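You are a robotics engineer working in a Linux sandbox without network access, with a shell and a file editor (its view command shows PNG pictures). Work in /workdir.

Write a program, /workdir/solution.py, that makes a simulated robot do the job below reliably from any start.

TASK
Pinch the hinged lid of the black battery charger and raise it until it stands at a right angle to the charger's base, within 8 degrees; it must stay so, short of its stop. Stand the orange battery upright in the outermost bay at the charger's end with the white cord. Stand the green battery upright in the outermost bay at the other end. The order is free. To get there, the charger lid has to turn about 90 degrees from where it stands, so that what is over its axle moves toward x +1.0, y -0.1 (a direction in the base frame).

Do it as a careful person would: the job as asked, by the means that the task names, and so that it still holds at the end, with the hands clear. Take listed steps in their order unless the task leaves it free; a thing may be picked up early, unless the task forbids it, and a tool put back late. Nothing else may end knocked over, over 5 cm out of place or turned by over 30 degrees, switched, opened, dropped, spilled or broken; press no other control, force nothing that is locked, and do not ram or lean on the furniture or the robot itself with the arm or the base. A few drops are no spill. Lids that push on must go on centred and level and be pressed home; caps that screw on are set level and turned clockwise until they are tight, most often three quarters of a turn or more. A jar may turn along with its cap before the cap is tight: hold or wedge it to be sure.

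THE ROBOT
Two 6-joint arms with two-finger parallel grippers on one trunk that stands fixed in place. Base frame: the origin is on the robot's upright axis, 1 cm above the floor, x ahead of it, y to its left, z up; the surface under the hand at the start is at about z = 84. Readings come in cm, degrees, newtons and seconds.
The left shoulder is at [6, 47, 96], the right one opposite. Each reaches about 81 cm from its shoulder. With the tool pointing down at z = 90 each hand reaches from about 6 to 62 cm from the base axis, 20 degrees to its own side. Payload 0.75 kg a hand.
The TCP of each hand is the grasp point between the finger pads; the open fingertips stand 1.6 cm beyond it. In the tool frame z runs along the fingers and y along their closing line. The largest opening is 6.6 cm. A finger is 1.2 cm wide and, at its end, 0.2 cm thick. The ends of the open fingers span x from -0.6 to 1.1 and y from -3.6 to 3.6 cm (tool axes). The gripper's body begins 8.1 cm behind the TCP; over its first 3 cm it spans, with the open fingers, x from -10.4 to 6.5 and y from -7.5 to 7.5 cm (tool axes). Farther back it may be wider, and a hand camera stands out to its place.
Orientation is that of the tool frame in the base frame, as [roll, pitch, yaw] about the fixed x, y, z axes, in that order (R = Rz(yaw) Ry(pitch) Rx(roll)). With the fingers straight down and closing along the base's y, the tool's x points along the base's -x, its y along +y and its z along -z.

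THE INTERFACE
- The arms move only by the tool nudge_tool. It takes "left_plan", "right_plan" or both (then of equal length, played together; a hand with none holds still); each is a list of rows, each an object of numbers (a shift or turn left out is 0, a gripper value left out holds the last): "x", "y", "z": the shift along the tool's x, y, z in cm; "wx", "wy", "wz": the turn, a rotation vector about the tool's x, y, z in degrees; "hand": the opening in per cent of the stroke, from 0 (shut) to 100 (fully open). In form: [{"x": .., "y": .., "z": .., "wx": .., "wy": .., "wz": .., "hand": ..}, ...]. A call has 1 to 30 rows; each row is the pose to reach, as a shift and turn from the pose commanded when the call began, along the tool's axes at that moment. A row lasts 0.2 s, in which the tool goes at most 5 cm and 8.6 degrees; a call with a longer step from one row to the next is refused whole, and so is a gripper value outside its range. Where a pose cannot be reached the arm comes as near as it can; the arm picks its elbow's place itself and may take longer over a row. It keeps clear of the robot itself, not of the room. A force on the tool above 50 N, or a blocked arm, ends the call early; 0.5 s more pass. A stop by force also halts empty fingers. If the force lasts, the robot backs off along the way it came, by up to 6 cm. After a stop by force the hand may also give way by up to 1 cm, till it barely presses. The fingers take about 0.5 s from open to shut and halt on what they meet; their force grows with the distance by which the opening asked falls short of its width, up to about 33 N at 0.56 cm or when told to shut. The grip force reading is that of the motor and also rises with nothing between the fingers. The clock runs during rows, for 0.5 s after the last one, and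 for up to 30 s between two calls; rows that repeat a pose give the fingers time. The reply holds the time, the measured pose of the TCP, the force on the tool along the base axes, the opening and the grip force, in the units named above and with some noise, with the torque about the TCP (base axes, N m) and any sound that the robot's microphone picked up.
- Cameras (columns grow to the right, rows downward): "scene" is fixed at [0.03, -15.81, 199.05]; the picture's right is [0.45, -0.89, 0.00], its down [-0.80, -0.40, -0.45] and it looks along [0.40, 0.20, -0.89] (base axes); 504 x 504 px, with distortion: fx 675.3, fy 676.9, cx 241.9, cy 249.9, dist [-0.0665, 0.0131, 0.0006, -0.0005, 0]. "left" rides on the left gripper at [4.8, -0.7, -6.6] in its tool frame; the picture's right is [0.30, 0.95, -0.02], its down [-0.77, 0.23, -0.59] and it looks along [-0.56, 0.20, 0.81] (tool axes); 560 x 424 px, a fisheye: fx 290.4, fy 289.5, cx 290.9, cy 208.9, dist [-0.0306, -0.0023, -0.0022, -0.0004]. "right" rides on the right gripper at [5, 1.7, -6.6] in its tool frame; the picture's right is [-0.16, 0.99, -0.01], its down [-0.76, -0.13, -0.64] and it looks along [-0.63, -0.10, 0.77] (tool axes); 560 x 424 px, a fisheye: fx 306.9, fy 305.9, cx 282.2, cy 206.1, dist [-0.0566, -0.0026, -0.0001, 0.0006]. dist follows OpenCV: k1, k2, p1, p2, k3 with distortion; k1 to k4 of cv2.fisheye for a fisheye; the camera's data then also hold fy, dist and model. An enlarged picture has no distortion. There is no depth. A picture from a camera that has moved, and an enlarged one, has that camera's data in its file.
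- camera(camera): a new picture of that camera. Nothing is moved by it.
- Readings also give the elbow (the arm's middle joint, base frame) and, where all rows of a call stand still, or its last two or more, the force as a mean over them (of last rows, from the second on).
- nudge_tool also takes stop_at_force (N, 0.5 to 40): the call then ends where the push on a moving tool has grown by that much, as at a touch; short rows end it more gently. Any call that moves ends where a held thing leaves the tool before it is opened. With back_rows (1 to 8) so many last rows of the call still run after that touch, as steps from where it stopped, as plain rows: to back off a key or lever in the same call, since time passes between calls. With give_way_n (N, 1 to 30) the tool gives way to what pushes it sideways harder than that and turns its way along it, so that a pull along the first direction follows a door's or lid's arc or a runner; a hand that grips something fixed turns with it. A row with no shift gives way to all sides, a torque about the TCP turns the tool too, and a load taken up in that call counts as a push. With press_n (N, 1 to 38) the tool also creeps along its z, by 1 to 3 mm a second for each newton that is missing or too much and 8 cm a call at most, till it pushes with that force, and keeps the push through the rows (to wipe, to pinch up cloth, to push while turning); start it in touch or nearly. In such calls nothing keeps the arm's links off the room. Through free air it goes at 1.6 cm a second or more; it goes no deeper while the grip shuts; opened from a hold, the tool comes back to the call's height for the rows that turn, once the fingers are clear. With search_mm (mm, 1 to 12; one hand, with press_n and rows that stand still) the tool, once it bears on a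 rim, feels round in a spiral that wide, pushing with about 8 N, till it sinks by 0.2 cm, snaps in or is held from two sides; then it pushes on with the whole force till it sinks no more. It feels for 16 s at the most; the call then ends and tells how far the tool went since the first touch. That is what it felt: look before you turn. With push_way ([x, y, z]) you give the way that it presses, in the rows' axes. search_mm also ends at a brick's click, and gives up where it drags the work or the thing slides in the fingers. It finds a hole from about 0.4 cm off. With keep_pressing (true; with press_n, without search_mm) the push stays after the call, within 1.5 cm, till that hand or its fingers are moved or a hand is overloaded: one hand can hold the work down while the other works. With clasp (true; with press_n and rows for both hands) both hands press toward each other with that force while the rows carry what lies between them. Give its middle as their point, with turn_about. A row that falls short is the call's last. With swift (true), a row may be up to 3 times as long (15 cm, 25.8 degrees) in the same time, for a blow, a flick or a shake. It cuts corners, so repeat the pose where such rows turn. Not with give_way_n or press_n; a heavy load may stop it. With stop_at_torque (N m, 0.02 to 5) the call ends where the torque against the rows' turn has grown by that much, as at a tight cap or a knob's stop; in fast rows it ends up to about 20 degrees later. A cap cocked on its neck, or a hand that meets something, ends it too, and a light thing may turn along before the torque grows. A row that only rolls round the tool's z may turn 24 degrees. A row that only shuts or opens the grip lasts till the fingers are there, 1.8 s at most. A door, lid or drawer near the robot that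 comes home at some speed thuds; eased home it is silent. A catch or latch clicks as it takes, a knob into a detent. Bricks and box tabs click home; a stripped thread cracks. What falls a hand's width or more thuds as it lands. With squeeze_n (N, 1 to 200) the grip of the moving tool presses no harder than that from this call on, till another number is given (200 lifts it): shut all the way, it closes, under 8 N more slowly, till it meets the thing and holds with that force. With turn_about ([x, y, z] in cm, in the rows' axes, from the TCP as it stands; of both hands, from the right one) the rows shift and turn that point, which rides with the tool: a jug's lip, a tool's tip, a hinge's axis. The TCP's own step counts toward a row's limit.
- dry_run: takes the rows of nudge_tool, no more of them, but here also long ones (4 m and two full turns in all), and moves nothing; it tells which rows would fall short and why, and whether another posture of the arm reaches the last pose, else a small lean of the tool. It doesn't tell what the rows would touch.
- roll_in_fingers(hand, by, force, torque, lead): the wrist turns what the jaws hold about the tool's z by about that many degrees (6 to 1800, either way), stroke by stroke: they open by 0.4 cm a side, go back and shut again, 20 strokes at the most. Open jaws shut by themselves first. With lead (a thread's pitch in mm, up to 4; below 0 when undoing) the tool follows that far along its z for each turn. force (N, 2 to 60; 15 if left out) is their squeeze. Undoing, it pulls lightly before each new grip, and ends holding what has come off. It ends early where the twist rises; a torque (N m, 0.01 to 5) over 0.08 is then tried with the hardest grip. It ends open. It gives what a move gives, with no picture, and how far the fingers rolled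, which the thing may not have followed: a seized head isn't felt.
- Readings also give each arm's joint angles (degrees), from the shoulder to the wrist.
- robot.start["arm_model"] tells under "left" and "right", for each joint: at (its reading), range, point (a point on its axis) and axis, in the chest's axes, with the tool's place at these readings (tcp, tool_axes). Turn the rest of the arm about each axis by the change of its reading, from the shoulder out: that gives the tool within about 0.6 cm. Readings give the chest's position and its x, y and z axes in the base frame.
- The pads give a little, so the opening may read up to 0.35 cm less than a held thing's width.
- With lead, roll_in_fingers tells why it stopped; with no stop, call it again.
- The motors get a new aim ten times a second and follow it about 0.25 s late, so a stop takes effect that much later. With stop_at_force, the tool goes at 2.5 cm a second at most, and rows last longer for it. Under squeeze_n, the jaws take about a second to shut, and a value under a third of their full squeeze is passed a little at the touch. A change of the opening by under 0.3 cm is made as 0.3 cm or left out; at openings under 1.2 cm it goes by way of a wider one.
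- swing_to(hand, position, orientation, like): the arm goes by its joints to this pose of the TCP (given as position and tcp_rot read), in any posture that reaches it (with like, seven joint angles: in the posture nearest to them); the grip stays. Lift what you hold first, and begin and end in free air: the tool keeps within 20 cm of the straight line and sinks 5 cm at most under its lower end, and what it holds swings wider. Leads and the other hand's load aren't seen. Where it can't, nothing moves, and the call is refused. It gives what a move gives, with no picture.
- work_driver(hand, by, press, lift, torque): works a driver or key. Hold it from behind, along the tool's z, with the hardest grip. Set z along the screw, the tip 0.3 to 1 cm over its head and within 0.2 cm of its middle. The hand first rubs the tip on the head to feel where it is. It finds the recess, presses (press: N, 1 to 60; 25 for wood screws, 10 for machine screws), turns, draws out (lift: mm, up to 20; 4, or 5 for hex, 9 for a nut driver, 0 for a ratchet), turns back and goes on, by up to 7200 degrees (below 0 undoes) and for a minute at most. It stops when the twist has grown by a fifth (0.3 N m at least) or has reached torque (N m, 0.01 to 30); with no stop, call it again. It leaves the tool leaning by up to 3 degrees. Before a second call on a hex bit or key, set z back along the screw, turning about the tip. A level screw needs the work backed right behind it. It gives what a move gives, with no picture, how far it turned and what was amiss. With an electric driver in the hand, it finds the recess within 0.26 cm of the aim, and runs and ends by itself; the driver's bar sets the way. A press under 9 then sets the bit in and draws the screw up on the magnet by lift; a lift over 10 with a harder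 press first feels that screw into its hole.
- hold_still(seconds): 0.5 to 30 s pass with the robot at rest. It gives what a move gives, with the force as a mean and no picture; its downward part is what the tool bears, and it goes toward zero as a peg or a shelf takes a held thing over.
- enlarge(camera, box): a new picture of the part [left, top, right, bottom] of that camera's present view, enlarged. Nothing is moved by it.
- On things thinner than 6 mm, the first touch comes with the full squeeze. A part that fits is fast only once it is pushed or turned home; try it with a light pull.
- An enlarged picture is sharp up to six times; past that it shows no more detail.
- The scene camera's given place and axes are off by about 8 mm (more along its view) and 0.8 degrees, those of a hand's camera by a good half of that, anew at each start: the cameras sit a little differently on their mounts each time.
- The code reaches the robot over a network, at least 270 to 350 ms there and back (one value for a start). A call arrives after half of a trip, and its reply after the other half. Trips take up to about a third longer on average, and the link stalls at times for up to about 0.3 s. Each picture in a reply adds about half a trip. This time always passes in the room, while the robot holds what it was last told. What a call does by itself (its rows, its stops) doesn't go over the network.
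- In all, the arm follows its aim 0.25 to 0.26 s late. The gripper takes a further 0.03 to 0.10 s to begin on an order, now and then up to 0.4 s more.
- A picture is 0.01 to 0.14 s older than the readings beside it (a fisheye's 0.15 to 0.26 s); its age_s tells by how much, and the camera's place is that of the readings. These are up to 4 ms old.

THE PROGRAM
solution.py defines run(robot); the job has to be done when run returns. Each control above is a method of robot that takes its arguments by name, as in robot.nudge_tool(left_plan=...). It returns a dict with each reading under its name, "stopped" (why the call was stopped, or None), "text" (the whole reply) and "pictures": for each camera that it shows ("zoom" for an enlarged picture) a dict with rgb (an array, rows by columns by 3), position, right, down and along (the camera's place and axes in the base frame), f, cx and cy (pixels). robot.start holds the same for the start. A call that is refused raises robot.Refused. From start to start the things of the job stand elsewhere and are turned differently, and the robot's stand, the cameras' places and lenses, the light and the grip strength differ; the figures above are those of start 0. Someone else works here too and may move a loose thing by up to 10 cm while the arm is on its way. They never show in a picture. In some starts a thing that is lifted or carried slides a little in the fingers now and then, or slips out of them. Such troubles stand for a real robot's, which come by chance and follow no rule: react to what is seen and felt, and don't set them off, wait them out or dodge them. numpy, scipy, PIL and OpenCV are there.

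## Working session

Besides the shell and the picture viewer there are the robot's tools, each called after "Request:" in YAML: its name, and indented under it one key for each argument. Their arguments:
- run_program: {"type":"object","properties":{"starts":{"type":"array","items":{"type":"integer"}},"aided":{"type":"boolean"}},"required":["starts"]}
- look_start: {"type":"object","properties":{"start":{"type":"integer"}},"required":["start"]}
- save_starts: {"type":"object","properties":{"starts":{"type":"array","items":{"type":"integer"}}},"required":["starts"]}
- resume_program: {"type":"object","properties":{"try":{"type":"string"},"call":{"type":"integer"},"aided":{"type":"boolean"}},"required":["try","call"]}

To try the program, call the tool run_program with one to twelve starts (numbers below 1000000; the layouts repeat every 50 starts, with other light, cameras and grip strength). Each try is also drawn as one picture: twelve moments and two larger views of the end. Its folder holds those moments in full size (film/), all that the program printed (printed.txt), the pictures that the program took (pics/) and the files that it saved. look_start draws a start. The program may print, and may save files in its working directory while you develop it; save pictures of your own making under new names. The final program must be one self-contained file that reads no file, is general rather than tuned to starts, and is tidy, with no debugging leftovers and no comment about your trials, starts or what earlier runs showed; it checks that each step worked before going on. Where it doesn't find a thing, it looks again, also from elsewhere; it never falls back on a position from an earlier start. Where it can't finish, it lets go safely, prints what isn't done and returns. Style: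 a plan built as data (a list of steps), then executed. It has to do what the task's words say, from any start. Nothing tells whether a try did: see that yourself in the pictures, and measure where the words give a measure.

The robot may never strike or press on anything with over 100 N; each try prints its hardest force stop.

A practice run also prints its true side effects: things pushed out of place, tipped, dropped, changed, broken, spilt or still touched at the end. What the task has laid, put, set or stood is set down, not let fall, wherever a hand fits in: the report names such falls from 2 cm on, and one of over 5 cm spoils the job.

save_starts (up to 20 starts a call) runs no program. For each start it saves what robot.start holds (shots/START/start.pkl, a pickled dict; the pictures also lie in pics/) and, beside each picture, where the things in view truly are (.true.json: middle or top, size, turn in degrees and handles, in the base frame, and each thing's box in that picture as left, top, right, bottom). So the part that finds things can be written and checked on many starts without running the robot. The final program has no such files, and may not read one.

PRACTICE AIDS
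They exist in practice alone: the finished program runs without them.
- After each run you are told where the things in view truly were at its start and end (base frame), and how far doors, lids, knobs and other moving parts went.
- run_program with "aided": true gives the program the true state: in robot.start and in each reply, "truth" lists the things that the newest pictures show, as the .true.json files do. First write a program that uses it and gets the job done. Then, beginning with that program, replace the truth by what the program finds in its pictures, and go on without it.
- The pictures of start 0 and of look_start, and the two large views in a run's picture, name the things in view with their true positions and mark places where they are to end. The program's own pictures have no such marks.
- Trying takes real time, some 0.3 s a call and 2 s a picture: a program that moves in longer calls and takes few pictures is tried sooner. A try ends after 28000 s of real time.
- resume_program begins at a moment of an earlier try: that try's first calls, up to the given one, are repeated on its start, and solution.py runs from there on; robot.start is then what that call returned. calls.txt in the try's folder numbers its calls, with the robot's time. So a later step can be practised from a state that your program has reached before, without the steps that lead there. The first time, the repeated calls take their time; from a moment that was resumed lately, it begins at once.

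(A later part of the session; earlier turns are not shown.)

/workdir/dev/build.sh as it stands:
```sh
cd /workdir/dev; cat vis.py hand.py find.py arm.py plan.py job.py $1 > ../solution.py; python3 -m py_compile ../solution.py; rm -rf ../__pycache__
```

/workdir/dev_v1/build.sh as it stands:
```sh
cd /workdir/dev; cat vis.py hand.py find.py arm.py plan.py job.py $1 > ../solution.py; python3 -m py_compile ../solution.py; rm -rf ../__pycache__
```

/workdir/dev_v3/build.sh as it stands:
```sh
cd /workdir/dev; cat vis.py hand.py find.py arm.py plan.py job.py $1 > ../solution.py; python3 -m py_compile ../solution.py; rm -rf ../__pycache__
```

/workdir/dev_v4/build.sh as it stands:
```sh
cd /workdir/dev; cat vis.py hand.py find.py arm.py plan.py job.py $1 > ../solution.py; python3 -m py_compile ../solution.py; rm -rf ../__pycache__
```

```bash
cd /workdir && cp solution.py /tmp/solution_debug.py && sh dev/build.sh && wc solution.py && awk 'length>100' solution.py && sed -n 1,520p solution.py
```

```text
 1597  8803 74616 solution.py
"""Raises a charger's lid to a right angle and stands two batteries in its outer bays.

The arms' readings are too coarse for the job, so edge models of the charger, the batteries and
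the fingers are fitted to the cameras' pictures, and the hands are steered by what these show.
The plan stands at the end of this file. Lengths are in cm, angles in degrees, and poses are
4 x 4 matrices, in the base frame unless told otherwise.
"""

from collections import Counter, namedtuple
from contextlib import suppress
from itertools import product

import cv2
import numpy as np
from scipy.spatial import ConvexHull
from scipy.spatial.transform import Rotation

# ---------------------------------------------------------------- geometry

EX, EY, EZ = np.eye(3)


def unit(v):
    v = np.asarray(v, float)
    return v / (np.linalg.norm(v, axis=-1, keepdims=True) + 1e-12)


def norm(v):
    return float(np.linalg.norm(v))


def turn(vector):
    """Rotation matrix of a rotation vector in degrees."""
    return Rotation.from_rotvec(vector, degrees=True).as_matrix()


def turn_vector(matrix):
    return Rotation.from_matrix(matrix[:3, :3]).as_rotvec(degrees=True)


def angle(a, b):
    return float(np.degrees(np.arctan2(norm(np.cross(a, b)), np.dot(a, b))))


def turn_onto(a, b):
    """The least rotation that takes direction a to direction b."""
    return turn(unit(np.cross(a, b)) * angle(a, b))


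def frame(place=(0, 0, 0), axes=None):
    pose = np.eye(4)
    pose[:3, 3] = place
    if axes is not None:
        pose[:3, :3] = axes
    return pose


def inv(pose):
    return frame(-pose[:3, :3].T @ pose[:3, 3], pose[:3, :3].T)


def apply(pose, points):
    return np.asarray(points, float) @ pose[:3, :3].T + pose[:3, 3]


def about(point, matrix):
    """The motion that turns space by a rotation matrix about a point."""
    point = np.asarray(point, float)
    return frame(point - matrix @ point, matrix)


# ---------------------------------------------------------------- shapes

def corners(low, high):
    return np.array([[x, y, z] for x in (low[0], high[0]) for y in (low[1], high[1])
                     for z in (low[2], high[2])], float)


def grid(low, high, spacing):
    return np.array(list(product(*(np.arange(a, b + 0.01, spacing) for a, b in zip(low, high)))))


class Solid:
    """A convex body that can hide edges."""

    def __init__(self, points):
        self.points = np.asarray(points, float)
        self.planes = np.unique(ConvexHull(self.points).equations.round(5), axis=0)

    def moved(self, pose):
        return Solid(apply(pose, self.points))

    def distance(self, points):
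        """A lower bound of the distance to the nearest of the points."""
        return (points @ self.planes[:, :3].T + self.planes[:, 3]).max(1).min()

    def wire(self):
        """Points along the body's edges."""
        faces = ConvexHull(self.points).simplices
        edges = np.unique(np.sort(np.vstack([faces[:, :2], faces[:, 1:], faces[:, ::2]])), axis=0)
        return np.vstack([np.linspace(a, b, int(norm(a - b) / 1.5) + 2)
                          for a, b in self.points[edges]])

    def hides(self, points, eye, margin=0.0):
        """Which of the points the body, grown by margin, hides from eye."""
        way = unit(eye - points) @ self.planes[:, :3].T
        room = margin - self.planes[:, 3] - points @ self.planes[:, :3].T
        reach = room / np.where(np.abs(way) < 1e-9, 1e-9, way)
        enters = np.where(way <= -1e-9, reach, -np.inf).max(1)
        leaves = np.where(way > -1e-9, reach, np.inf).min(1)
        return (leaves > np.maximum(enters, 0.45)) & (enters < np.linalg.norm(eye - points, axis=1))


class Shape:
    """Points on the edges of a thing.

    A row holds the point, the edge's direction, the normals of the two faces that meet
    there, the radius to which the edge is rounded, and a weight.
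    """

    SPACING = 0.25

    def __init__(self):
        self.rows = np.zeros((0, 14))
        self.solids = []

    def add(self, points, along, face_a, face_b, radius=0.0, weight=1.0):
        parts = np.broadcast_arrays(points, along, face_a, face_b)
        extra = np.tile([radius, weight], (len(points), 1))
        self.rows = np.vstack([self.rows, np.hstack([*parts, extra])])

    def edge(self, start, end, face_a, face_b, radius=0.0, weight=1.0):
        start, span = np.asarray(start, float), np.subtract(end, start)
        count = max(2, int(norm(span) / self.SPACING))
        points = start + np.outer((np.arange(count) + 0.5) / count, span)
        self.add(points, unit(span), face_a, face_b, radius, weight)

    def box(self, low, high, radius, weight=1.0):
        low, high = np.minimum(low, high), np.maximum(low, high)
        middle, half = (low + high) / 2, (high - low) / 2
        self.solids.append(Solid(corners(low, high)))
        for along, one, two in ((EX, EY, EZ), (EY, EZ, EX), (EZ, EX, EY)):
            for a in (one, -one):
                for b in (two, -two):
                    centre, arm = middle + (a + b) * (half - radius), along * (half - 0.2)
                    self.edge(centre - arm, centre + arm, a, b, radius, weight)

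    def tube(self, start, end, radius, weight=1.0):
        for side in (radius, -radius):
            self.edge(start, end, 0 * EX, 0 * EX, side, weight)

    def ring(self, centre, radius, face, count=16, weight=1.0):
        phase = np.arange(count) * 2 * np.pi / count
        out = np.outer(np.cos(phase), EX) + np.outer(np.sin(phase), EY)
        self.add(centre + radius * out, np.cross(EZ, out), out, out if face is None else face,
                 0.0, weight)

    def join(self, other, pose):
        rows = other.rows.copy()
        rows[:, :12] = (rows[:, :12].reshape(-1, 3) @ pose[:3, :3].T).reshape(-1, 12)
        rows[:, :3] += pose[:3, 3]
        self.rows = np.vstack([self.rows, rows])
        self.solids += [solid.moved(pose) for solid in other.solids]
        return self

    def outline(self, eye):
        """The edge points that show from eye, with their directions and weights."""
        point, along, a, b = (self.rows[:, k:k + 3] for k in (0, 3, 6, 9))
        radius, weight = self.rows[:, 12:13], self.rows[:, 13]
        sight = eye - point
        sees_a, sees_b = (sight * a).sum(1) > 0, (sight * b).sum(1) > 0
        rim = unit(np.cross(along, sight))
        rim[(rim * (a + b)).sum(1) < 0] *= -1
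        crease = sees_a & sees_b
        point = point + radius * np.where(crease[:, None], unit(a + b), rim)
        weight = np.where(crease & (radius[:, 0] > 0), 0.5 * weight, weight)
        shown = sees_a | sees_b | ~a.any(1)
        for solid in self.solids:
            shown[shown] = ~solid.hides(point[shown], eye)
        return point[shown], along[shown], weight[shown]


# The charger's frame: origin under its middle, x toward the hinge, y along the row of bays.
DECK, BAY_FLOOR, BAYS = 3.0, 1.2, (-3.6, -1.2, 1.2, 3.6)
HINGE = np.array([3.75, 0.0, 7.2])
HANDLE = np.array([-3.4, 0.0, 7.2])
MIDDLE = np.array([0.0, 0.0, DECK])
LAMPS = np.array([[-2.44, 4.2, DECK], [-2.44, -4.2, DECK]])
CONTACTS = np.array([[0.0, y, 6.0] for y in BAYS])


def cord_points(side):
    """The space in which the stiff cord arches from between the posts over the charger's end."""
    plan = [(2.8, 3.2), (1.9, 3.9), (1.1, 4.6), (0.3, 5.4), (-0.4, 6.2), (-1.0, 7.5), (-0.3, 9.0)]
    return np.array([(x, y * side, z) for (x, y), z in product(plan, (4.5, 5.5, 6.5))])


def base_shape():
    shape = Shape()
    shape.box((-3.72, -5.45, 0.0), (3.72, 5.45, BAY_FLOOR), 0.25, 0.5)
    for side in (1, -1):
        shape.box((0.8 * side, -5.5, BAY_FLOOR), (3.75 * side, 5.5, DECK), 0.17)
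        shape.box((2.55, 4.3 * side, DECK - 0.4), (3.75, 5.5 * side, 6.85), 0.14)
    for y in (-4.8, -2.4, 0.0, 2.4, 4.8):
        shape.box((-0.8, y - 0.4, BAY_FLOOR), (0.8, y + 0.4, DECK), 0.08)
    for lamp in LAMPS:
        shape.ring(lamp + 0.02 * EZ, 0.39, None, weight=2.0)
    return shape


def lid_shape():
    shape = Shape()
    shape.box((-1.2, -5.5, 6.9), (3.75, 5.5, 7.5), 0.12)
    shape.tube(HANDLE - 1.3 * EY, HANDLE + 1.3 * EY, 0.3)
    for y in (2.2, -2.2):
        shape.tube((-2.5, y, HANDLE[2]), (-1.4, y, HANDLE[2]), 0.3)
    return shape


def lid_turn(degrees):
    return about(HINGE, turn(degrees * EY))


def charger_shape(lid):
    """The charger with its lid at an angle, or with None its base alone."""
    return base_shape() if lid is None else base_shape().join(lid_shape(), lid_turn(lid))


# A battery's frame: origin in the middle of its flat end, z toward the cap.
RADIUS, SLEEVE, LENGTH = 0.72, 3.65, 4.87


def battery_shape():
    shape = Shape()
    shape.tube(0.15 * EZ, SLEEVE * EZ, RADIUS)
    shape.tube(SLEEVE * EZ, (LENGTH - 0.1) * EZ, RADIUS - 0.03, 0.7)
    shape.ring(0.06 * EZ, RADIUS - 0.05, None, 24)
    shape.ring(SLEEVE * EZ, RADIUS - 0.03, None, 24)
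    shape.ring(LENGTH * EZ, RADIUS - 0.06, EZ, 24, 0.7)
    return shape


def battery_wire(length=LENGTH):
    rings = Shape()
    for height in np.linspace(0, length, 4):
        rings.ring(height * EZ, RADIUS, None)
    return rings.rows[:, :3]


def finger_shape(gap):
    """The outline of the fingers' ends as the hand's own camera sees it, in the tool frame."""
    shape = Shape()
    edges = (((0.8, 0.0, 1.65), (-0.13, -0.03, 1.58), 4.0),
             ((-0.13, -0.03, 1.58), (-1.58, 0.36, -2.5), 1.0),
             ((0.8, 0.16, 1.65), (1.69, 1.82, -2.5), 1.0))
    for side in (1, -1):
        for *ends, weight in edges:
            start, end = (np.array(ends) + gap / 2 * EY) * [1, side, 1]
            shape.edge(start, end, 0 * EX, 0 * EX, weight=weight)
    return shape


def hand_solids(gap):
    """Four solids for the fingers, then three for the gripper's body, in the tool frame."""
    wedge = np.array([[0.8, 0, 1.65], [-0.13, 0, 1.6], [0.8, 0.16, 1.65], [-0.13, 0.16, 1.6],
                      [2, 0.45, -3.9], [2, 2.4, -3.9], [-2.1, 0.45, -3.9], [-2.1, 2.4, -3.9]])
    root = np.vstack([wedge[4:], corners((-2.7, 0.55, -6.2), (2.9, 2.5, -4.7)),
                      corners((-2.7, 0.6, -8.1), (1.5, 2.5, -8.0))])
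    fingers = [(part + gap / 2 * EY) * [1, side, 1] for part in (wedge, root) for side in (1, -1)]
    body = [corners((-3, -7.5, -13), (3, 7.5, -8.1)), corners((-10.4, -2.8, -14), (-2, 2.8, -8.1)),
            corners((-3.5, -3.5, -23), (3.5, 3.5, -12))]
    return [Solid(points) for points in fingers + body]


# ---------------------------------------------------------------- pictures

class Picture:
    """A picture, its lens, the camera's pose as read, and the solids that block its view."""

    def __init__(self, data):
        self.rgb = np.ascontiguousarray(data["rgb"], np.uint8)
        self.size = np.array(self.rgb.shape[1::-1])
        self.pose = frame(data["position"], Rotation.from_matrix(
            np.column_stack([data["right"], data["down"], data["along"]])).as_matrix())
        self.focal = np.array([data["f"], data.get("fy", data["f"])], float)
        self.centre = np.array([data["cx"], data["cy"]], float)
        self.lens, self.dist = data.get("model"), np.asarray(data.get("dist", []), float)
        self.log = cv2.GaussianBlur(np.log(self.rgb.astype(np.float32) + 12), (0, 0), 0.9)
        self.blockers = []

    def project(self, points):
        """Pixels of points that are given in the camera's frame."""
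        x, y, z = np.moveaxis(np.asarray(points, float), -1, 0)
        k = self.dist
        if self.lens == "fisheye":
            off = np.hypot(x, y) + 1e-12
            theta = np.arctan2(off, z)
            scale = theta * np.polyval([*k[::-1], 1], theta ** 2) / off
            u, v = x * scale, y * scale
        else:
            u, v = x / np.maximum(z, 1e-3), y / np.maximum(z, 1e-3)
            if k.size:
                r2 = np.minimum(u * u + v * v, 1.0)
                scale = np.polyval([k[4], k[1], k[0], 1], r2)
                u, v = (u * scale + 2 * k[2] * u * v + k[3] * (r2 + 2 * u * u),
                        v * scale + 2 * k[3] * u * v + k[2] * (r2 + 2 * v * v))
        return np.stack([u, v], -1) * self.focal + self.centre

    def rays(self, pixels):
        flat = ((np.asarray(pixels, float) - self.centre) / self.focal).reshape(-1, 1, 2)
        if self.lens == "fisheye":
            flat = cv2.fisheye.undistortPoints(flat, np.eye(3), self.dist)
        elif self.dist.size:
            flat = cv2.undistortPoints(flat, np.eye(3), self.dist)
        return unit(np.column_stack([flat[:, 0], np.ones(len(flat))]))

    def seen_at(self, pixel, height):
        """The point at that height that shows in a pixel."""
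        eye, ray = self.pose[:3, 3], self.pose[:3, :3] @ self.rays(pixel)[0]
        return eye + ray * (height - eye[2]) / min(ray[2], -0.05)

    def block(self, solids, pose, margin):
        self.blockers = self.blockers + [(solid.moved(inv(self.pose) @ pose), margin)
                                         for solid in solids]

    def shows(self, points, border=4):
        """Which of the points, given in the camera's frame, are in view."""
        pixels = self.project(points)
        shown = ((pixels > border) & (pixels < self.size - 1 - border)).all(1) & (points[:, 2] > 1)
        for solid, margin in self.blockers:
            shown &= ~solid.hides(points, np.zeros(3), margin)
        return shown

    def values(self, image, pose, points):
        """What an image made from the picture holds at those points of a thing that show."""
        points = apply(inv(self.pose) @ pose, points)
        columns, rows = self.project(points[self.shows(points)]).round().astype(int).T
        return image[rows, columns] if len(rows) else np.zeros(1)

    def trace(self, view, points, along):
        """Pixels and unit normals of the edge points of a shape at that pose in the camera."""
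        pixels = self.project(apply(view, points))
        tangent = unit(self.project(apply(view, points + 0.01 * along)) - pixels)
        return pixels, tangent[:, ::-1] * [1, -1]


def sample(image, pixels):
    return cv2.remap(image, np.asarray(pixels, np.float32), None, cv2.INTER_CUBIC,
                     borderMode=cv2.BORDER_REPLICATE)


def edge_field(image, floor):
    """Edge directions as doubled-angle complex numbers, near unit length on clear edges."""
    slope = (cv2.Sobel(image, cv2.CV_32F, 1, 0) + 1j * cv2.Sobel(image, cv2.CV_32F, 0, 1)) / 8
    return (slope ** 2).sum(2) / ((np.abs(slope) ** 2).sum(2) + floor ** 2)


def find_edges(image, pixels, normals, span):
    """For each pixel, the offset to the best edge along its normal, and that edge's contrast."""
    step = max(0.5, span / 12)
    count = int(span / step) + 2
    offsets = step * np.arange(-count, count + 1)
    line = pixels[:, None] + offsets[:, None] * normals[:, None]
    beside = (normals[:, ::-1] * [1, -1])[:, None]
    profile = sum(sample(image, line + k * beside) for k in (-1.5, 0, 1.5)) / 3
    contrast = np.linalg.norm(profile[:, 2:] - profile[:, :-2], axis=2) / (2 * step)
    offsets = offsets[2:-2]
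    left, here, right = contrast[:, :-2], contrast[:, 1:-1], contrast[:, 2:]
    peaks = np.where((here >= left) & (here > right), here, 0)
    best = (peaks / (peaks + 0.12) * np.exp(-0.5 * (offsets / span) ** 2)).argmax(1)
    at = np.arange(len(best)), best
    refine = 0.5 * (right - left)[at] / np.maximum((2 * here - left - right)[at], 1e-6)
    return offsets[best] + step * np.clip(refine, -0.5, 0.5), peaks[at]


# ---------------------------------------------------------------- fitting shapes to pictures

def shifted(pose, change, pivot):
    """A pose changed by a shift and a turn about pivot, both in its own axes."""
    return pose @ frame(change[:3]) @ about(pivot, turn(change[3:]))


def visible_outline(picture, shape, pose):
    """The part of a shape's outline that a picture shows, with the shape at pose in the camera."""
    point, along, weight = shape.outline(inv(pose)[:3, 3])
    shown = picture.shows(apply(pose, point))
    return point[shown], along[shown], weight[shown]


class Fit:
    """Fits a shape's pose to the edges in one or more pictures.

    spread tells how far off the expected pose may be: three shifts, and three turns about pivot.
    """

    POLISH = (0.2, 0.15, 0.12, 0.1, 0.08, 0.08, 0.08)

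    def __init__(self, shape, pictures, pose, spread, pivot):
        self.shape, self.pose = shape, pose
        self.views = [(picture, inv(picture.pose) @ pose) for picture in pictures]
        self.spread, self.pivot = np.asarray(spread, float) + 1e-6, np.asarray(pivot, float)
        self.expected = sum(visible_outline(picture, shape, view)[2].sum()
                            for picture, view in self.views)

    def scale(self, picture, pose):
        """Pixels per cm."""
        return picture.focal[0] / norm(apply(pose, self.pivot))

    def match(self, change, span):
        """Edge offsets in cm, their derivatives by the change, contrasts and weights."""
        found = [(np.zeros(0), np.zeros((0, 6)), np.zeros(0), np.zeros(0))]
        for picture, expected in self.views:
            pose = shifted(expected, change, self.pivot)
            point, along, weight = visible_outline(picture, self.shape, pose)
            if len(point) < 4:
                continue
            scale = self.scale(picture, pose)
            pixels, normals = picture.trace(pose, point, along)
            offset, contrast = find_edges(picture.log, pixels, normals, max(1.5, span * scale))
            slopes = [((picture.project(apply(shifted(expected, change + step, self.pivot), point))
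                        - pixels) * normals).sum(1) for step in 1e-3 * np.eye(6)]
            found.append((offset / scale, np.column_stack(slopes) * 1e3 / scale, contrast, weight))
        return [np.concatenate(part) for part in zip(*found)]

    def refine(self, change, spans):
        """Returns the improved change and the share of the outline that is seen."""
        for span in spans:
            offset, slopes, contrast, weight = self.match(change, span)
            clear = contrast ** 2 / (contrast ** 2 + 0.05 ** 2)
            step, width = np.zeros(6), 0.35 * span
            for _ in range(6):
                close = 1 / (1 + ((offset - slopes @ step) / width) ** 2)
                weighed = slopes.T * (weight * clear * close / (3 * width) ** 2)
                step = np.linalg.solve(weighed @ slopes + np.diag(self.spread ** -2),
                                       weighed @ offset - change * self.spread ** -2)
            change = change + step
        hit = np.exp(-0.5 * ((offset - slopes @ step) / (0.45 * span)) ** 2)
        whole = max(weight.sum(), 0.7 * self.expected) + 3
        return change, float((weight * clear * hit).sum() / whole)

    def guesses(self, count, cell, around=np.zeros(6), share=1.0):
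        """Slides the outline, as seen from various places, over the first view; best first."""
        picture, expected = self.views[0]
        scale = self.scale(picture, expected)
        shrink = min(1.0, 1 / (cell * scale))
        small = cv2.resize(picture.log, None, fx=shrink, fy=shrink, interpolation=cv2.INTER_AREA)
        reach = int(2.5 * share * self.spread[:3].max() * scale * shrink) + 2
        field = np.pad(edge_field(cv2.GaussianBlur(small, (0, 0), 0.6), 0.1), reach + 1)
        windows = np.lib.stride_tricks.sliding_window_view(field, (2 * reach + 1,) * 2)
        first = shifted(expected, around, self.pivot)
        middle = apply(first, self.pivot)
        point, along, weight = self.shape.outline(inv(first)[:3, 3])
        every = slice(None, None, 1 + len(point) // 250)
        point, along, weight = point[every], along[every], weight[every]
        dice, found = np.random.default_rng(0), []
        for k in range(count):
            change = around + dice.normal(size=6) * share * self.spread * (k > 0)
            pose = shifted(expected, change, self.pivot)
            pose = frame(axes=turn_onto(apply(pose, self.pivot), middle)) @ pose
            shown = picture.shows(apply(pose, point))
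            pixels, normals = picture.trace(pose, point[shown], along[shown])
            u, v = np.floor((pixels + 0.5) * shrink).astype(int).T + 1
            want = (weight[shown] * (normals @ [1, -1j]) ** 2).astype(field.dtype)
            score = np.tensordot(want, windows[v, u], 1).real / weight.sum()
            slide = np.array(np.unravel_index(score.argmax(), score.shape)[::-1]) - reach
            there = picture.rays(picture.project(middle) + slide / shrink)[0]
            step = inv(expected) @ frame(axes=turn_onto(middle, there)) @ pose
            shift = apply(step, self.pivot) - self.pivot
            found.append((score.max(), np.r_[shift, turn_vector(step)]))
        return sorted(found, key=lambda item: -item[0])

    def best(self, changes, spans):
        fits = [self.refine(change, spans) for change in changes]
        return max(fits, key=lambda fit: fit[1] - 0.002 * norm(fit[0] / self.spread) ** 2)

    def search(self, count=200, keep=12, cell=0.18):
        """The pose that fits best, and the share of the outline that supports it."""
        change = np.zeros(6)
        for share, size, spans in ((1.0, 1.4 * cell, (0.5, 0.3, 0.2, 0.12)),
                                   (0.4, cell, (0.2, 0.12))):
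            guesses = [guess for _, guess in self.guesses(count, size, change, share)[:keep]]
            change, _ = self.best([change] + guesses, spans)
        change, support = self.refine(change, self.POLISH)
        return shifted(self.pose, change, self.pivot), support


# ---------------------------------------------------------------- finding things

# Where the first search looks; the cameras then tell the true places and heights.
AREA_X, AREA_Y, ROUGH_TABLE = (16, 68), (-42, 42), 85.0

# How far off the charger's expected pose may be, and how many guesses are made and kept for it.
ROUGH, NEAR, FINE = (3, 3, 3, 4.5, 4.5, 4.5), (1, 1, 1, 2.5, 2.5, 3.5), (0.3, 0.3, 0.3, 1, 1, 1)
EFFORT = {ROUGH: (400, 12), NEAR: (200, 10), FINE: (60, 4)}

FAIR_SUPPORT, SURE_SUPPORT = 0.43, 0.58
TINT_LIMITS = {"orange": (0.42, 0.56), "green": (0.18, 0.35)}
SLEEVE_WIRE = battery_wire(SLEEVE)


def in_area(point):
    return AREA_X[0] < point[0] < AREA_X[1] and AREA_Y[0] < point[1] < AREA_Y[1]


def heading(way):
    return float(np.degrees(np.arctan2(way[1], way[0])))


def levelled(picture, charger):
    """A charger's pose, set level on the table along the camera's line of sight."""
    pixel = picture.project(apply(inv(picture.pose) @ charger, MIDDLE))
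    return frame(picture.seen_at(pixel, ROUGH_TABLE + DECK) - MIDDLE,
                 turn(heading(charger[:3, 0]) * EZ))


def charger_candidates(picture, shape):
    """Poses at which the charger's outline meets edges of a wide picture; best first."""
    found = []
    for x, y in product(range(AREA_X[0] + 10, AREA_X[1], 11), range(AREA_Y[0] + 9, AREA_Y[1], 11)):
        guess = frame((x, y, ROUGH_TABLE))
```

```bash
cd /workdir && sed -n 520,1080p solution.py
```

```text
        guess = frame((x, y, ROUGH_TABLE))
        if picture.shows(apply(inv(picture.pose) @ guess, [MIDDLE]))[0]:
            fit = Fit(shape, [picture], guess, (3, 3, 0.5, 2, 2, 12), MIDDLE)
            score, change = fit.guesses(40, 0.3)[0]
            found.append((score, levelled(picture, shifted(guess, change, MIDDLE))))
    return [pose for _, pose in sorted(found, key=lambda item: -item[0])]


def lid_angle(pictures, charger):
    """The angle between the charger's base and its lid, each fitted by itself."""
    fit = Fit(lid_shape(), pictures, charger, (0, 0, 0, 0, 200, 0), HINGE)
    for k, (picture, view) in enumerate(fit.views):
        base = Fit(base_shape(), [picture], charger, NEAR, MIDDLE)
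        fit.views[k] = picture, shifted(view, base.refine(np.zeros(6), Fit.POLISH)[0], MIDDLE)
    return float(fit.best(np.outer(range(0, 105, 4), np.eye(6)[4]), (0.3, 0.2, 0.15))[0][4])


def fit_charger(picture, expected, lid, spread):
    """The charger's pose and support. If need be, searches wider and takes the lid as seen."""
    pose = expected
    for trial in (spread, ROUGH, NEAR):
        pose, support = Fit(charger_shape(lid), [picture], expected if trial == ROUGH else pose,
                            trial, MIDDLE).search(*EFFORT[trial])
        if support > FAIR_SUPPORT:
            break
        if trial == ROUGH and lid is not None:
            lid = lid_angle([picture], pose)
    return pose, support


def cord_cover(picture, charger, side):
    """How much white lies across one black end face of the charger."""
    face = grid((-1, 5.5 * side, 1.5), (3.4, 5.5 * side, 2.7), 0.1)
    white = picture.values(picture.log.min(2), charger, face)
    return float(np.clip(2 * (white - np.percentile(white, 35) - 0.3), 0, 1).mean())


def tint(picture, colour):
    """How strongly each pixel has the battery's colour."""
    red, green, blue = np.moveaxis(picture.log, 2, 0)
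    if colour == "orange":
        return np.minimum(red - green, 1.5 * (green - blue))
    return np.minimum(green - red + 0.2, green - blue - 0.1)


def least_tint(pictures, charger, colour):
    """The tint that a sleeve needs to stand out from the table."""
    front = grid((-10, -6, 0), (-5, 6, 0), 0.5)
    table = max(np.median(picture.values(tint(picture, colour), charger, front))
                for picture in pictures)
    return float(np.clip(table + 0.15, *TINT_LIMITS[colour]))


def sleeve_tint(picture, battery, colour, up_to=SLEEVE - 0.3):
    """The tint seen where a battery at that pose has its sleeve."""
    eye = heading(apply(inv(battery), picture.pose[:3, 3]))
    line = grid((RADIUS, 0, 0.3), (RADIUS, 0, up_to), 0.2)
    level = tint(picture, colour)
    return max(np.median(picture.values(level, battery, line @ turn((eye + aside) * EZ).T))
               for aside in (-33, 0, 33))


def lying(middle, bearing):
    """The pose of a battery on its side, its cap toward bearing and its x pointing down."""
    return frame(middle, turn(bearing * EZ) @ turn(90 * EY)) @ frame(-SLEEVE / 2 * EZ)


def stands(battery):
    return battery[2, 2] > 0.7


def at_rest(battery):
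    """A battery's measured pose, made exactly upright or level about its sleeve's end."""
    axes = np.eye(3) if stands(battery) else lying(0 * EZ, heading(battery[:3, 2]))[:3, :3]
    return frame(apply(battery, SLEEVE * EZ), axes) @ frame(-SLEEVE * EZ)


def overlap(picture, patch, battery):
    """How well a convex patch of a picture agrees with a battery's sleeve, from 0 to 1."""
    view = inv(picture.pose) @ battery
    facing = (SLEEVE_WIRE[:, :2] * unit(inv(view)[:3, 3] - SLEEVE_WIRE)[:, :2]).sum(1) > -0.1
    sleeve = cv2.convexHull(picture.project(apply(view, SLEEVE_WIRE[facing])).astype(np.float32))
    common = cv2.intersectConvexConvex(patch, sleeve)[0]
    return common / (cv2.contourArea(patch) + cv2.contourArea(sleeve) - common + 1e-6)


def colour_patches(picture, colour, height):
    """The convex outlines, middles and strengths of battery-sized patches of a colour."""
    level = tint(picture, colour)
    ground = max(np.median(level), TINT_LIMITS[colour][0] - 0.18)
    for threshold in np.arange(ground, level.max(), 0.08):
        outlines, _ = cv2.findContours(np.uint8(level > threshold), cv2.RETR_LIST,
                                       cv2.CHAIN_APPROX_SIMPLE)
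        for outline in sorted(outlines, key=cv2.contourArea)[-25:]:
            patch = cv2.convexHull(outline).astype(np.float32)
            moments = cv2.moments(patch)
            if cv2.contourArea(outline) < max(15, 0.5 * moments["m00"]):
                continue
            pixel = np.array([moments["m10"], moments["m01"]]) / moments["m00"]
            place = picture.seen_at(pixel, height)
            area = moments["m00"] * (norm(place - picture.pose[:3, 3]) / picture.focal[0]) ** 2
            if 0.7 < area < 10 and in_area(place):
                yield patch, pixel, np.clip(level[int(pixel[1]), int(pixel[0])] - ground, 0, 0.35)


def resting_places(picture, pixel, charger, height):
    """The points at that height over the table or the charger's deck that show in a pixel."""
    low, high = (picture.seen_at(pixel, charger[2, 3] + floor + height) for floor in (0, DECK))
    return [low, high] if (abs(apply(inv(charger), high)[:2]) < (4.3, 6.0)).all() else [low]


def battery_guesses(picture, colour, charger):
    """Standing and lying poses that agree with a patch of the colour; best first."""
    eye, found = picture.pose[:3, 3], []
    for patch, pixel, strength in colour_patches(picture, colour, charger[2, 3] + 1.5):
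        poses = [frame(middle + 0.3 * unit((middle - eye) * [1, 1, 0]) - SLEEVE / 2 * EZ)
                 for middle in resting_places(picture, pixel, charger, SLEEVE / 2)]
        poses += [lying(middle, bearing)
                  for middle in resting_places(picture, pixel, charger, RADIUS)
                  for bearing in range(0, 360, 12)]
        found += [(overlap(picture, patch, pose) + strength, patch, pose) for pose in poses]
    return [guess[1:] for guess in sorted(found, key=lambda guess: -guess[0]) if guess[0] > 0.65]


def distinct(guesses, count, degrees):
    """The first few guesses that differ from each other in place, or by that much in direction."""
    def differ(a, b):
        return norm(apply(a - b, SLEEVE / 2 * EZ)) > 3 or angle(a[:3, 2], b[:3, 2]) > degrees

    kept = []
    for patch, pose in guesses:
        if len(kept) < count and all(differ(pose, known) for _, known in kept):
            kept.append((patch, pose))
    return kept


def batteries_in(picture, colour, charger, least):
    """Scores from 0 to 1 and poses of what may be the battery in an enlarged picture."""
    for patch, guess in distinct(battery_guesses(picture, colour, charger), 6, 40):
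        pose, support = Fit(battery_shape(), [picture], guess, (0.4, 0.4, 0.4, 4, 4, 0),
                            LENGTH / 2 * EZ).search(40, 4, 0.1)
        agreement = overlap(picture, patch, pose)
        if support > 0.42 and agreement > 0.6 and sleeve_tint(picture, pose, colour) > least:
            yield (support + agreement) / 2, at_rest(pose)

# ---------------------------------------------------------------- arms

class Trouble(Exception):
    """A step did not go as expected."""


def attitude(yaw, pitch):
    """Tool axes with a level closing line, the fingers pitched up from straight down toward yaw."""
    return turn(yaw * EZ) @ turn((180 - pitch) * EY)


def raised(pose, height):
    return frame(height * EZ) @ pose


class Arm:
    """One arm with its camera.

    Poses are true ones as far as known: offset and skew lead there from the tool's pose as read.
    lag is how far each joint rests from its command after moving in its + and its - direction.
    held is a gripped battery's pose in the tool frame, and trail the way it has been carried.
    """

    STROKE = 6.6
    LAG = np.array([[-0.25, 0.1, 0.0, -0.1, -0.1, -0.2], [0.25, 2.3, 0.75, 0.1, 0.25, 0.2]])
    LAG_RANGE = np.array([0.5, 1.5, 1.0, 1.0, 1.0, 1.0])

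    def __init__(self, robot, name, readings):
        self.robot, self.name, self.readings = robot, name, readings
        model = robot.start["arm_model"][name]
        chain = np.array([model["point"][1], model["point"][3], model["point"][5], model["tcp"]])
        self.shoulder = chain[0] + robot.start["chest position"]
        self.upper, self.fore, self.hand = np.linalg.norm(np.diff(chain, axis=0), axis=1)
        self.limits = (np.delete(model["range"], 2, axis=0) + [3, -3]).T
        self.side = np.sign(self.shoulder[1])
        self.home = frame((27, 32 * self.side, 107), attitude(-25 * self.side, 0))
        self.lens = Picture(robot.start["pictures"][name])
        self.aim = self.read_pose
        self.mount, self.mount_support = inv(self.aim) @ self.lens.pose, 0.4
        self.offset, self.skew = np.zeros(3), np.eye(3)
        self.lag = self.LAG.copy()
        self.held, self.trail = None, []

    @property
    def read_pose(self):
        axes = Rotation.from_euler("xyz", self.readings[self.name + "_tcp_rot"], degrees=True)
        return frame(self.readings[self.name + "_position"], axes.as_matrix())

    @property
    def pose(self):
        return self.as_true(self.read_pose)

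    @property
    def gap(self):
        return self.readings[self.name + "_finger_gap"]

    def as_true(self, pose):
        return frame(pose[:3, 3] + self.offset, pose[:3, :3] @ self.skew)

    def as_read(self, pose):
        return frame(pose[:3, 3] - self.offset, pose[:3, :3] @ self.skew.T)

    def is_at(self, pose):
        """Takes note of the tool's true pose."""
        self.offset = (pose - self.read_pose)[:3, 3]
        self.skew = self.read_pose[:3, :3].T @ pose[:3, :3]

    def joints(self, pose):
        """The six joint angles, elbow up, that give a pose as read."""
        wrist = apply(pose, -self.hand * EZ) - self.shoulder
        bend = np.arccos(np.clip((wrist @ wrist - self.upper ** 2 - self.fore ** 2)
                                 / (2 * self.upper * self.fore), -1, 0.99))
        lean = np.arctan2(norm(wrist[:2]), wrist[2]) - np.arctan2(
            self.fore * np.sin(bend), self.upper + self.fore * np.cos(bend))
        waist = np.arctan2(wrist[1], wrist[0])
        fore = Rotation.from_euler("ZY", [waist, lean + bend]).as_matrix()
        m = fore.T @ pose[:3, :3]
        return np.degrees([waist, lean, bend, np.arctan2(m[1, 2], m[0, 2]),
                           np.arccos(np.clip(m[2, 2], -1, 1)), np.arctan2(m[2, 1], -m[2, 0])])

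    def pose_of(self, joints):
        upper = turn(joints[0] * EZ) @ turn(joints[1] * EY)
        fore = upper @ turn(joints[2] * EY)
        tool = fore @ Rotation.from_euler("ZYZ", joints[3:], degrees=True).as_matrix()
        return frame(self.shoulder + self.upper * upper[:, 2] + self.fore * fore[:, 2]
                     + self.hand * tool[:, 2], tool)

    def slack(self, poses):
        """How far, in cm or the like, the poses stay inside what the arm does well."""
        poses = [self.as_read(pose) for pose in poses]
        stretch = max(norm(apply(pose, -self.hand * EZ) - self.shoulder) for pose in poses)
        wrist = np.array([self.joints(pose)[3:] for pose in poses])
        return min(self.upper + self.fore - 1 - stretch, (wrist[:, 1].min() - 12) / 4,
                   ([170, 122, 158] - np.abs(wrist)).min() / 4)

    def solids(self, gap):
        camera = Solid(corners((-1.4, -1.4, -2.6), (1.4, 1.4, 0)))
        return hand_solids(gap) + [camera.moved(self.mount)]

    def way_down(self, point):
        """How a point that rides with the tool moves while the shoulder alone lowers it by 1 cm."""
        out = (point - self.offset - self.shoulder) * [1, 1, 0]
        return out * (point - self.offset - self.shoulder)[2] / (out @ out) - EZ

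    def facing(self, eye, target):
        """The pose with the camera at eye and the target in view between the fingertips."""
        axes = attitude(heading(target - eye), angle(target - eye, -EZ) - 25)
        return frame(eye - axes @ self.mount[:3, 3], axes)

    def note(self, reply, aim):
        self.readings.update(reply)
        self.aim = self.read_pose if reply["stopped"] else aim
        if reply["stopped"]:
            raise Trouble(f"the {self.name} arm was stopped: {reply['stopped']}")

    def send(self, aims, gap=None, **options):
        """Commands the poses one after the other, each as a row."""
        for first in range(0, len(aims), 30):
            batch, rows = aims[first:first + 30], []
            for aim in batch:
                step = inv(self.aim) @ aim
                rows.append(dict(zip(("x", "y", "z", "wx", "wy", "wz"),
                                     map(float, [*step[:3, 3], *turn_vector(step)]))))
                if gap is not None:
                    rows[-1]["hand"] = min(100.0, 100 * gap / self.STROKE)
            self.note(self.robot.nudge_tool(**{self.name + "_plan": rows}, **options), batch[-1])

    def follow(self, poses, gap=None, learn=0.7):
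        """Goes through the poses, leading each joint by its lag, and learns from where it ends."""
        last = self.joints(self.read_pose)
        lag, way, aims = last - self.joints(self.aim), np.zeros(6), []
        for pose in poses:
            wanted = np.clip(self.joints(self.as_read(pose)), *self.limits)
            moves = np.abs(wanted - last) > [0.02, 0.08, 0.04, 0.08, 0.05, 0.2]
            way = np.where(moves, np.sign(wanted - last), way)
            last = np.where(moves, wanted, last)
            lag = np.where(way > 0, self.lag[0], np.where(way < 0, self.lag[1], lag))
            aims += between(aims[-1] if aims else self.aim, self.pose_of(last - lag), 4.8, 8.3)
        self.send(aims, gap)
        miss = self.joints(self.read_pose) - last
        self.lag += learn * miss * np.array([way > 0, way < 0])
        self.lag = np.clip(self.lag, self.LAG - self.LAG_RANGE, self.LAG + self.LAG_RANGE)

    def move(self, goal, step=3.0, gap=None, learn=0.7):
        """A straight move that eases into its end."""
        *poses, _ = [self.pose] + between(self.pose, goal, step, 2.3 * step)
        self.follow(poses[1:] + between(poses[-1], goal, step / 3, step), gap, learn)

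    def carry(self, poses):
        for pose in poses:
            self.move(pose, 1.3)
            self.trail.append(self.read_pose)

    def settle(self, goal, within=0.12, tries=4):
        for _ in range(tries):
            if norm((goal - self.pose)[:3, 3]) < within:
                break
            self.move(goal, 1.0)

    def push(self, way, step=0.4):
        """Shifts the command itself, with no lead for friction."""
        self.send(between(self.aim, frame(way) @ self.aim, step, 1) + [frame(way) @ self.aim])

    def grip(self, gap, squeeze=200):
        self.send([self.aim] * 3, gap, squeeze_n=squeeze)

    def release(self):
        """Opens a little, draws back gently, and then opens wide."""
        self.held = None
        self.grip(self.gap + 1.2)
        self.move(raised(backed(self.pose, 2.5), 2), 0.7)
        self.move(raised(backed(self.pose, 6), 5), gap=self.STROKE)

    def swing_home(self):
        if self.pose[2, 3] < self.home[2, 3] - 3 or self.gap < self.STROKE - 0.3:
            self.move(raised(self.pose, max((self.home - self.pose)[2, 3], 0)), gap=self.STROKE)
        angles = Rotation.from_matrix(self.home[:3, :3]).as_euler("xyz", degrees=True)
        self.note(self.robot.swing_to(hand=self.name, position=self.home[:3, 3].tolist(),
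                                      orientation=angles.tolist()), self.home)

    def calibrate(self):
        """Finds where the camera truly sits, by how it sees the fingers, unless that is known."""
        if self.mount_support > 0.8:
            return
        picture = self.look()
        picture.blockers = []
        tool, support = Fit(finger_shape(self.gap), [picture], self.pose,
                            (0.5, 0.5, 0.5, 0.4, 0.4, 0.4), 0 * EZ).search(30, 8, 0.1)
        if support > self.mount_support:
            self.mount, self.mount_support = inv(tool) @ picture.pose, support

    def look(self, point=None, radius=None):
        """The hand camera's whole view, or an enlarged one of the surroundings of a point."""
        if point is None:
            picture = Picture(self.robot.camera(camera=self.name)["pictures"][self.name])
        else:
            picture = enlarged(self.robot, self.name, self.lens,
                               apply(inv(self.pose @ self.mount), point), radius)
        picture.pose = self.pose @ self.mount
        picture.block(hand_solids(self.gap)[:4], self.pose, 0.08)
        return picture


class SceneCamera:
    def __init__(self, robot):
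        self.robot, self.lens = robot, Picture(robot.start["pictures"]["scene"])

    def look(self, point=None, radius=None):
        if point is None:
            return Picture(self.robot.camera(camera="scene")["pictures"]["scene"])
        return enlarged(self.robot, "scene", self.lens, apply(inv(self.lens.pose), point), radius)


def partway(start, end, part):
    spin = turn(turn_vector(inv(start) @ end) * part)
    return frame(start[:3, 3] + (end - start)[:3, 3] * part, start[:3, :3] @ spin)


def between(start, end, step, degrees):
    """Evenly spaced poses after start, up to and including end."""
    motion = inv(start) @ end
    count = int(max(norm(motion[:3, 3]) / step, norm(turn_vector(motion)) / degrees)) + 1
    return [partway(start, end, part) for part in np.arange(1, count + 1) / count]


def through(poses, step, degrees):
    """The poses with others filled in between them."""
    return poses[:1] + [pose for pair in zip(poses, poses[1:])
                        for pose in between(*pair, step, degrees)]


def enlarged(robot, camera, lens, point, radius):
    half = np.clip(np.arctan(radius / norm(point)) * lens.focal[0], 42, 150)
    middle = np.clip(lens.project(point), half, lens.size - half)
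    box = [int(value) for value in (*(middle - half), *(middle + half))]
    return Picture(robot.enlarge(camera=camera, box=box)["pictures"]["zoom"])


# ---------------------------------------------------------------- choosing grips

def wire(solids):
    return np.vstack([solid.wire() for solid in solids])


def room(solids, poses, points):
    """The least distance between points and solids that pass through the poses."""
    points = np.vstack([apply(inv(pose), points) for pose in poses])
    return min(solid.distance(points) for solid in solids) if len(points) else 10.0


def risk(*margins):
    """A cost that rises steeply as any of the margins shrinks."""
    return float(np.exp(-1.5 * np.array(margins)).sum())


def cheapest(options):
    return min(options, key=lambda option: option[0])


def backed(pose, distance):
    return pose @ frame(-distance * EZ)


def pinch_pose(arm, pitch, lean, lid):
    """The tool pinching the lid's handle, in the charger's frame."""
    axes = attitude(0, pitch) @ turn(lean * arm.side * EX) @ turn(-90 * arm.side * EZ)
    return frame(apply(lid_turn(lid), HANDLE), axes) @ frame((-0.3, 0, -0.55))


def steadying_pose(arm, yaw, pitch, back):
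    """The tool with its fingertips on the front of the deck, or on its way there."""
    tips = (-2.5, 3.0 * arm.side, DECK + 0.25 * back)
    return frame(tips, attitude(-yaw * arm.side, pitch)) @ frame((-0.8, 0, -1.65 - back))


def choose_lid_grips(arms, charger, cord_side, obstacles):
    """Which hand lifts and which steadies, and at what angles; obstacles in the charger's frame."""
    swept = np.vstack([apply(lid_turn(lid), wire(lid_shape().solids)) for lid in range(0, 91, 15)])
    options = []
    for lifter, holder in (arms, arms[::-1]):
        lifting, holding, lifts, holds = lifter.solids(2.2), holder.solids(0), [], []
        for angles in product((35, 42, 50), (20, 30, 40)):
            poses = [backed(pinch_pose(lifter, *angles, lid), back)
                     for lid, back in ((0, 6), (0, 0), (30, 0), (60, 0), (90, 0), (90, 5))]
            cost = risk(lifter.slack(charger @ poses), room(lifting, poses, obstacles))
            lifts.append((cost, angles, np.vstack([apply(pose, wire(lifting)) for pose in poses])))
        for angles in product((45, 60, 75), (40, 47, 55)):
            poses = [steadying_pose(holder, *angles, back) for back in (0, 3, 6)]
            cost = risk(holder.slack(charger @ poses), room(holding, poses, obstacles),
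                        room(holding, poses, swept) + 1.2, 1.0 if holder.side == cord_side else 3.0)
            holds.append((cost, angles, poses[:1]))
        for (lift_cost, lift, points), (hold_cost, hold, poses) in product(lifts, holds):
            cost = lift_cost + hold_cost + risk(room(holding, poses, points))
            options.append((cost + 0.002 * (lift[1] + hold[1]), lifter, lift, holder, hold))
    return cheapest(options)[1:]


GRIP_HEIGHT, CARRY_HEIGHT, HOVER = 3.3, 2.9, 1.2
GRIP_POINT = frame(GRIP_HEIGHT * EZ)
FINGERTIP = np.array([[0.8, 0, 1.65], [-0.13, 0, 1.6]])
BATTERY = Solid(battery_wire())

# One move of a battery: the tool's pose in the battery's frame, the width between the fingers,
# the tool's poses on the way, and whether that way ends upright in front of the bay.
Transfer = namedtuple("Transfer", "cost arm grip width way to_bay")


def standing_grip(yaw, pitch):
    return frame(GRIP_HEIGHT * EZ, attitude(yaw, pitch)) @ frame((-0.2, 0, -0.75))


def lying_grip(axes, along):
    """The tool holding a lying battery, its fingertips just clear of what the battery lies on."""
    deepest = ((FINGERTIP - 0.25 * EX) @ axes[0]).max()
    return frame(along * EZ, axes) @ frame((-0.25, 0, (RADIUS - 0.18 - deepest) / axes[0, 2]))


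def outward(arm, pose):
    return heading(pose[:3, 3] - arm.shoulder)


def strain(arm, poses):
    return risk(arm.slack(through(poses, 6, 15)))


class TransferPlanner:
    """Chooses how to bring a battery to its bay.

    The obstacles and the cord are sets of points. An arm is handicapped by the tries it has had.
    """

    def __init__(self, arms, tries, charger, bay, obstacles, cord):
        self.arms, self.charger, self.obstacles, self.cord = arms, charger, obstacles, cord
        self.handicap = {arm: min(0.1 * tries[arm] ** 2, 1.2) for arm in arms}
        self.table = charger[2, 3]
        self.bay = frame(bay[:3, 3])
        self.front = frame(apply(bay, (-6.3, 0, DECK + HOVER - BAY_FLOOR)))
        self.steep = []
        for arm, pitch, aside in product(arms, (59, 65), (-32, 32)):
            grip = lying_grip(attitude(0, pitch), GRIP_HEIGHT)
            put = frame(axes=turn((outward(arm, bay) + aside) * EZ)) @ grip
            cost = self.grip_cost(arm, 2.4, raised(self.bay, 0.6) @ put)
            self.steep.append((cost, arm, grip, aside))

    def crowding(self, arm, gap, poses):
        """The risk that the hand touches the table or an obstacle at these poses."""
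        solids = arm.solids(gap)
        body = np.vstack([solid.points for solid in solids[2:]])
        lowest = min(apply(pose, body)[:, 2].min() for pose in poses)
        return risk(lowest - self.table - 1.2,
                    *(room(solids, poses, points) + 0.5 for points in self.obstacles))

    def grip_cost(self, arm, gap, tool):
        poses = [backed(tool, 4), tool, raised(tool, 3)]
        return risk(arm.slack(poses)) + self.crowding(arm, gap, poses)

    def best_yaw(self, arm, battery, pitch, gap):
        """The cost and the yaw of the best way round for a hand to hold an upright battery."""
        solids, options = arm.solids(gap), []
        for aside in range(-45, 46, 9):
            yaw = outward(arm, battery) + aside
            tool = battery @ standing_grip(yaw, pitch)
            brushes = room(solids, [tool, raised(tool, -0.6)], self.cord) < 0.45
            options.append((self.grip_cost(arm, gap, tool) + brushes + (aside / 100) ** 2, yaw))
        return cheapest(options)

    def route(self, start, end):
        """The battery's poses on a level way round the obstacles, then up or down to the end."""
        level, options = raised(end, (start - end)[2, 3]), []
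        for detour in grid((-8, -8, 0), (8, 8, 0), 4):
            via = frame(detour) @ partway(start, level, 0.5)
            rooms = [room([BATTERY], [pose], np.vstack(self.obstacles))
                     for pose in through([start, via, level], 1, 15)]
            length = norm((via - start)[:, 3]) + norm((level - via)[:, 3])
            options.append((risk(*rooms) + length / 50, via))
        return [start, cheapest(options)[1], level, end]

    def to_bay(self, cost, arm, grip, poses, yaw):
        poses = poses[:-1] + self.route(poses[-1], self.front @ frame(axes=turn(yaw * EZ)))
        return Transfer(cost, arm, grip, 2 * RADIUS, [pose @ grip for pose in poses], True)

    def lifted(self, battery):
        floor = battery[2, 3] - self.table
        return raised(battery, DECK + HOVER - floor if floor > 0.8 else CARRY_HEIGHT)

    def liftings(self, battery):
        """Ways to take up a standing battery."""
        lifted = self.lifted(battery)
        for arm, pitch in product(self.arms, (22, 30, 38, 46)):
            pick_cost, pick = self.best_yaw(arm, battery, pitch, 4.0)
            put_cost, put = self.best_yaw(arm, raised(self.bay, 0.6), pitch, 2.4)
            grip = standing_grip(pick, pitch)
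            reach = norm(battery[:3, 3] - arm.shoulder) + norm(self.bay[:3, 3] - arm.shoulder)
            cost = (pick_cost + put_cost + ((pitch - 33) / 60) ** 2 + reach / 100
                    + strain(arm, [lifted @ grip, self.front @ standing_grip(put, pitch)]))
            yield cost, arm, grip, [lifted], put - pick

    def passing(self, battery):
        """The best way for one hand to stand a battery before the charger, for the other one."""
        options = []
        for y in (-7, 0, 7):
            place = frame(apply(self.charger, (-12, y, 0)))
            onward_cost, taker, *_ = self.best(self.liftings(place))
            arm = self.arms[taker is self.arms[0]]
            pick_cost, pick = self.best_yaw(arm, battery, 30, 4.0)
            put_cost, put = self.best_yaw(arm, place, 30, 4.0)
            cost = 0.15 + pick_cost + put_cost + onward_cost + norm((place - battery)[:, 3]) / 100
            options.append((cost + self.handicap[arm], arm, standing_grip(pick, 30),
                            place @ frame(-0.2 * EZ, turn((put - pick) * EZ))))
        cost, arm, grip, place = cheapest(options)
        way = [pose @ grip for pose in self.route(self.lifted(battery), place)]
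        return Transfer(cost, arm, grip, 2 * RADIUS, way, False)

    def uprightings(self, battery):
        """Ways to take up a lying battery and turn it upright in the air."""
        point, bearing = (battery @ GRIP_POINT)[:3, 3], heading(battery[:3, 2])
```

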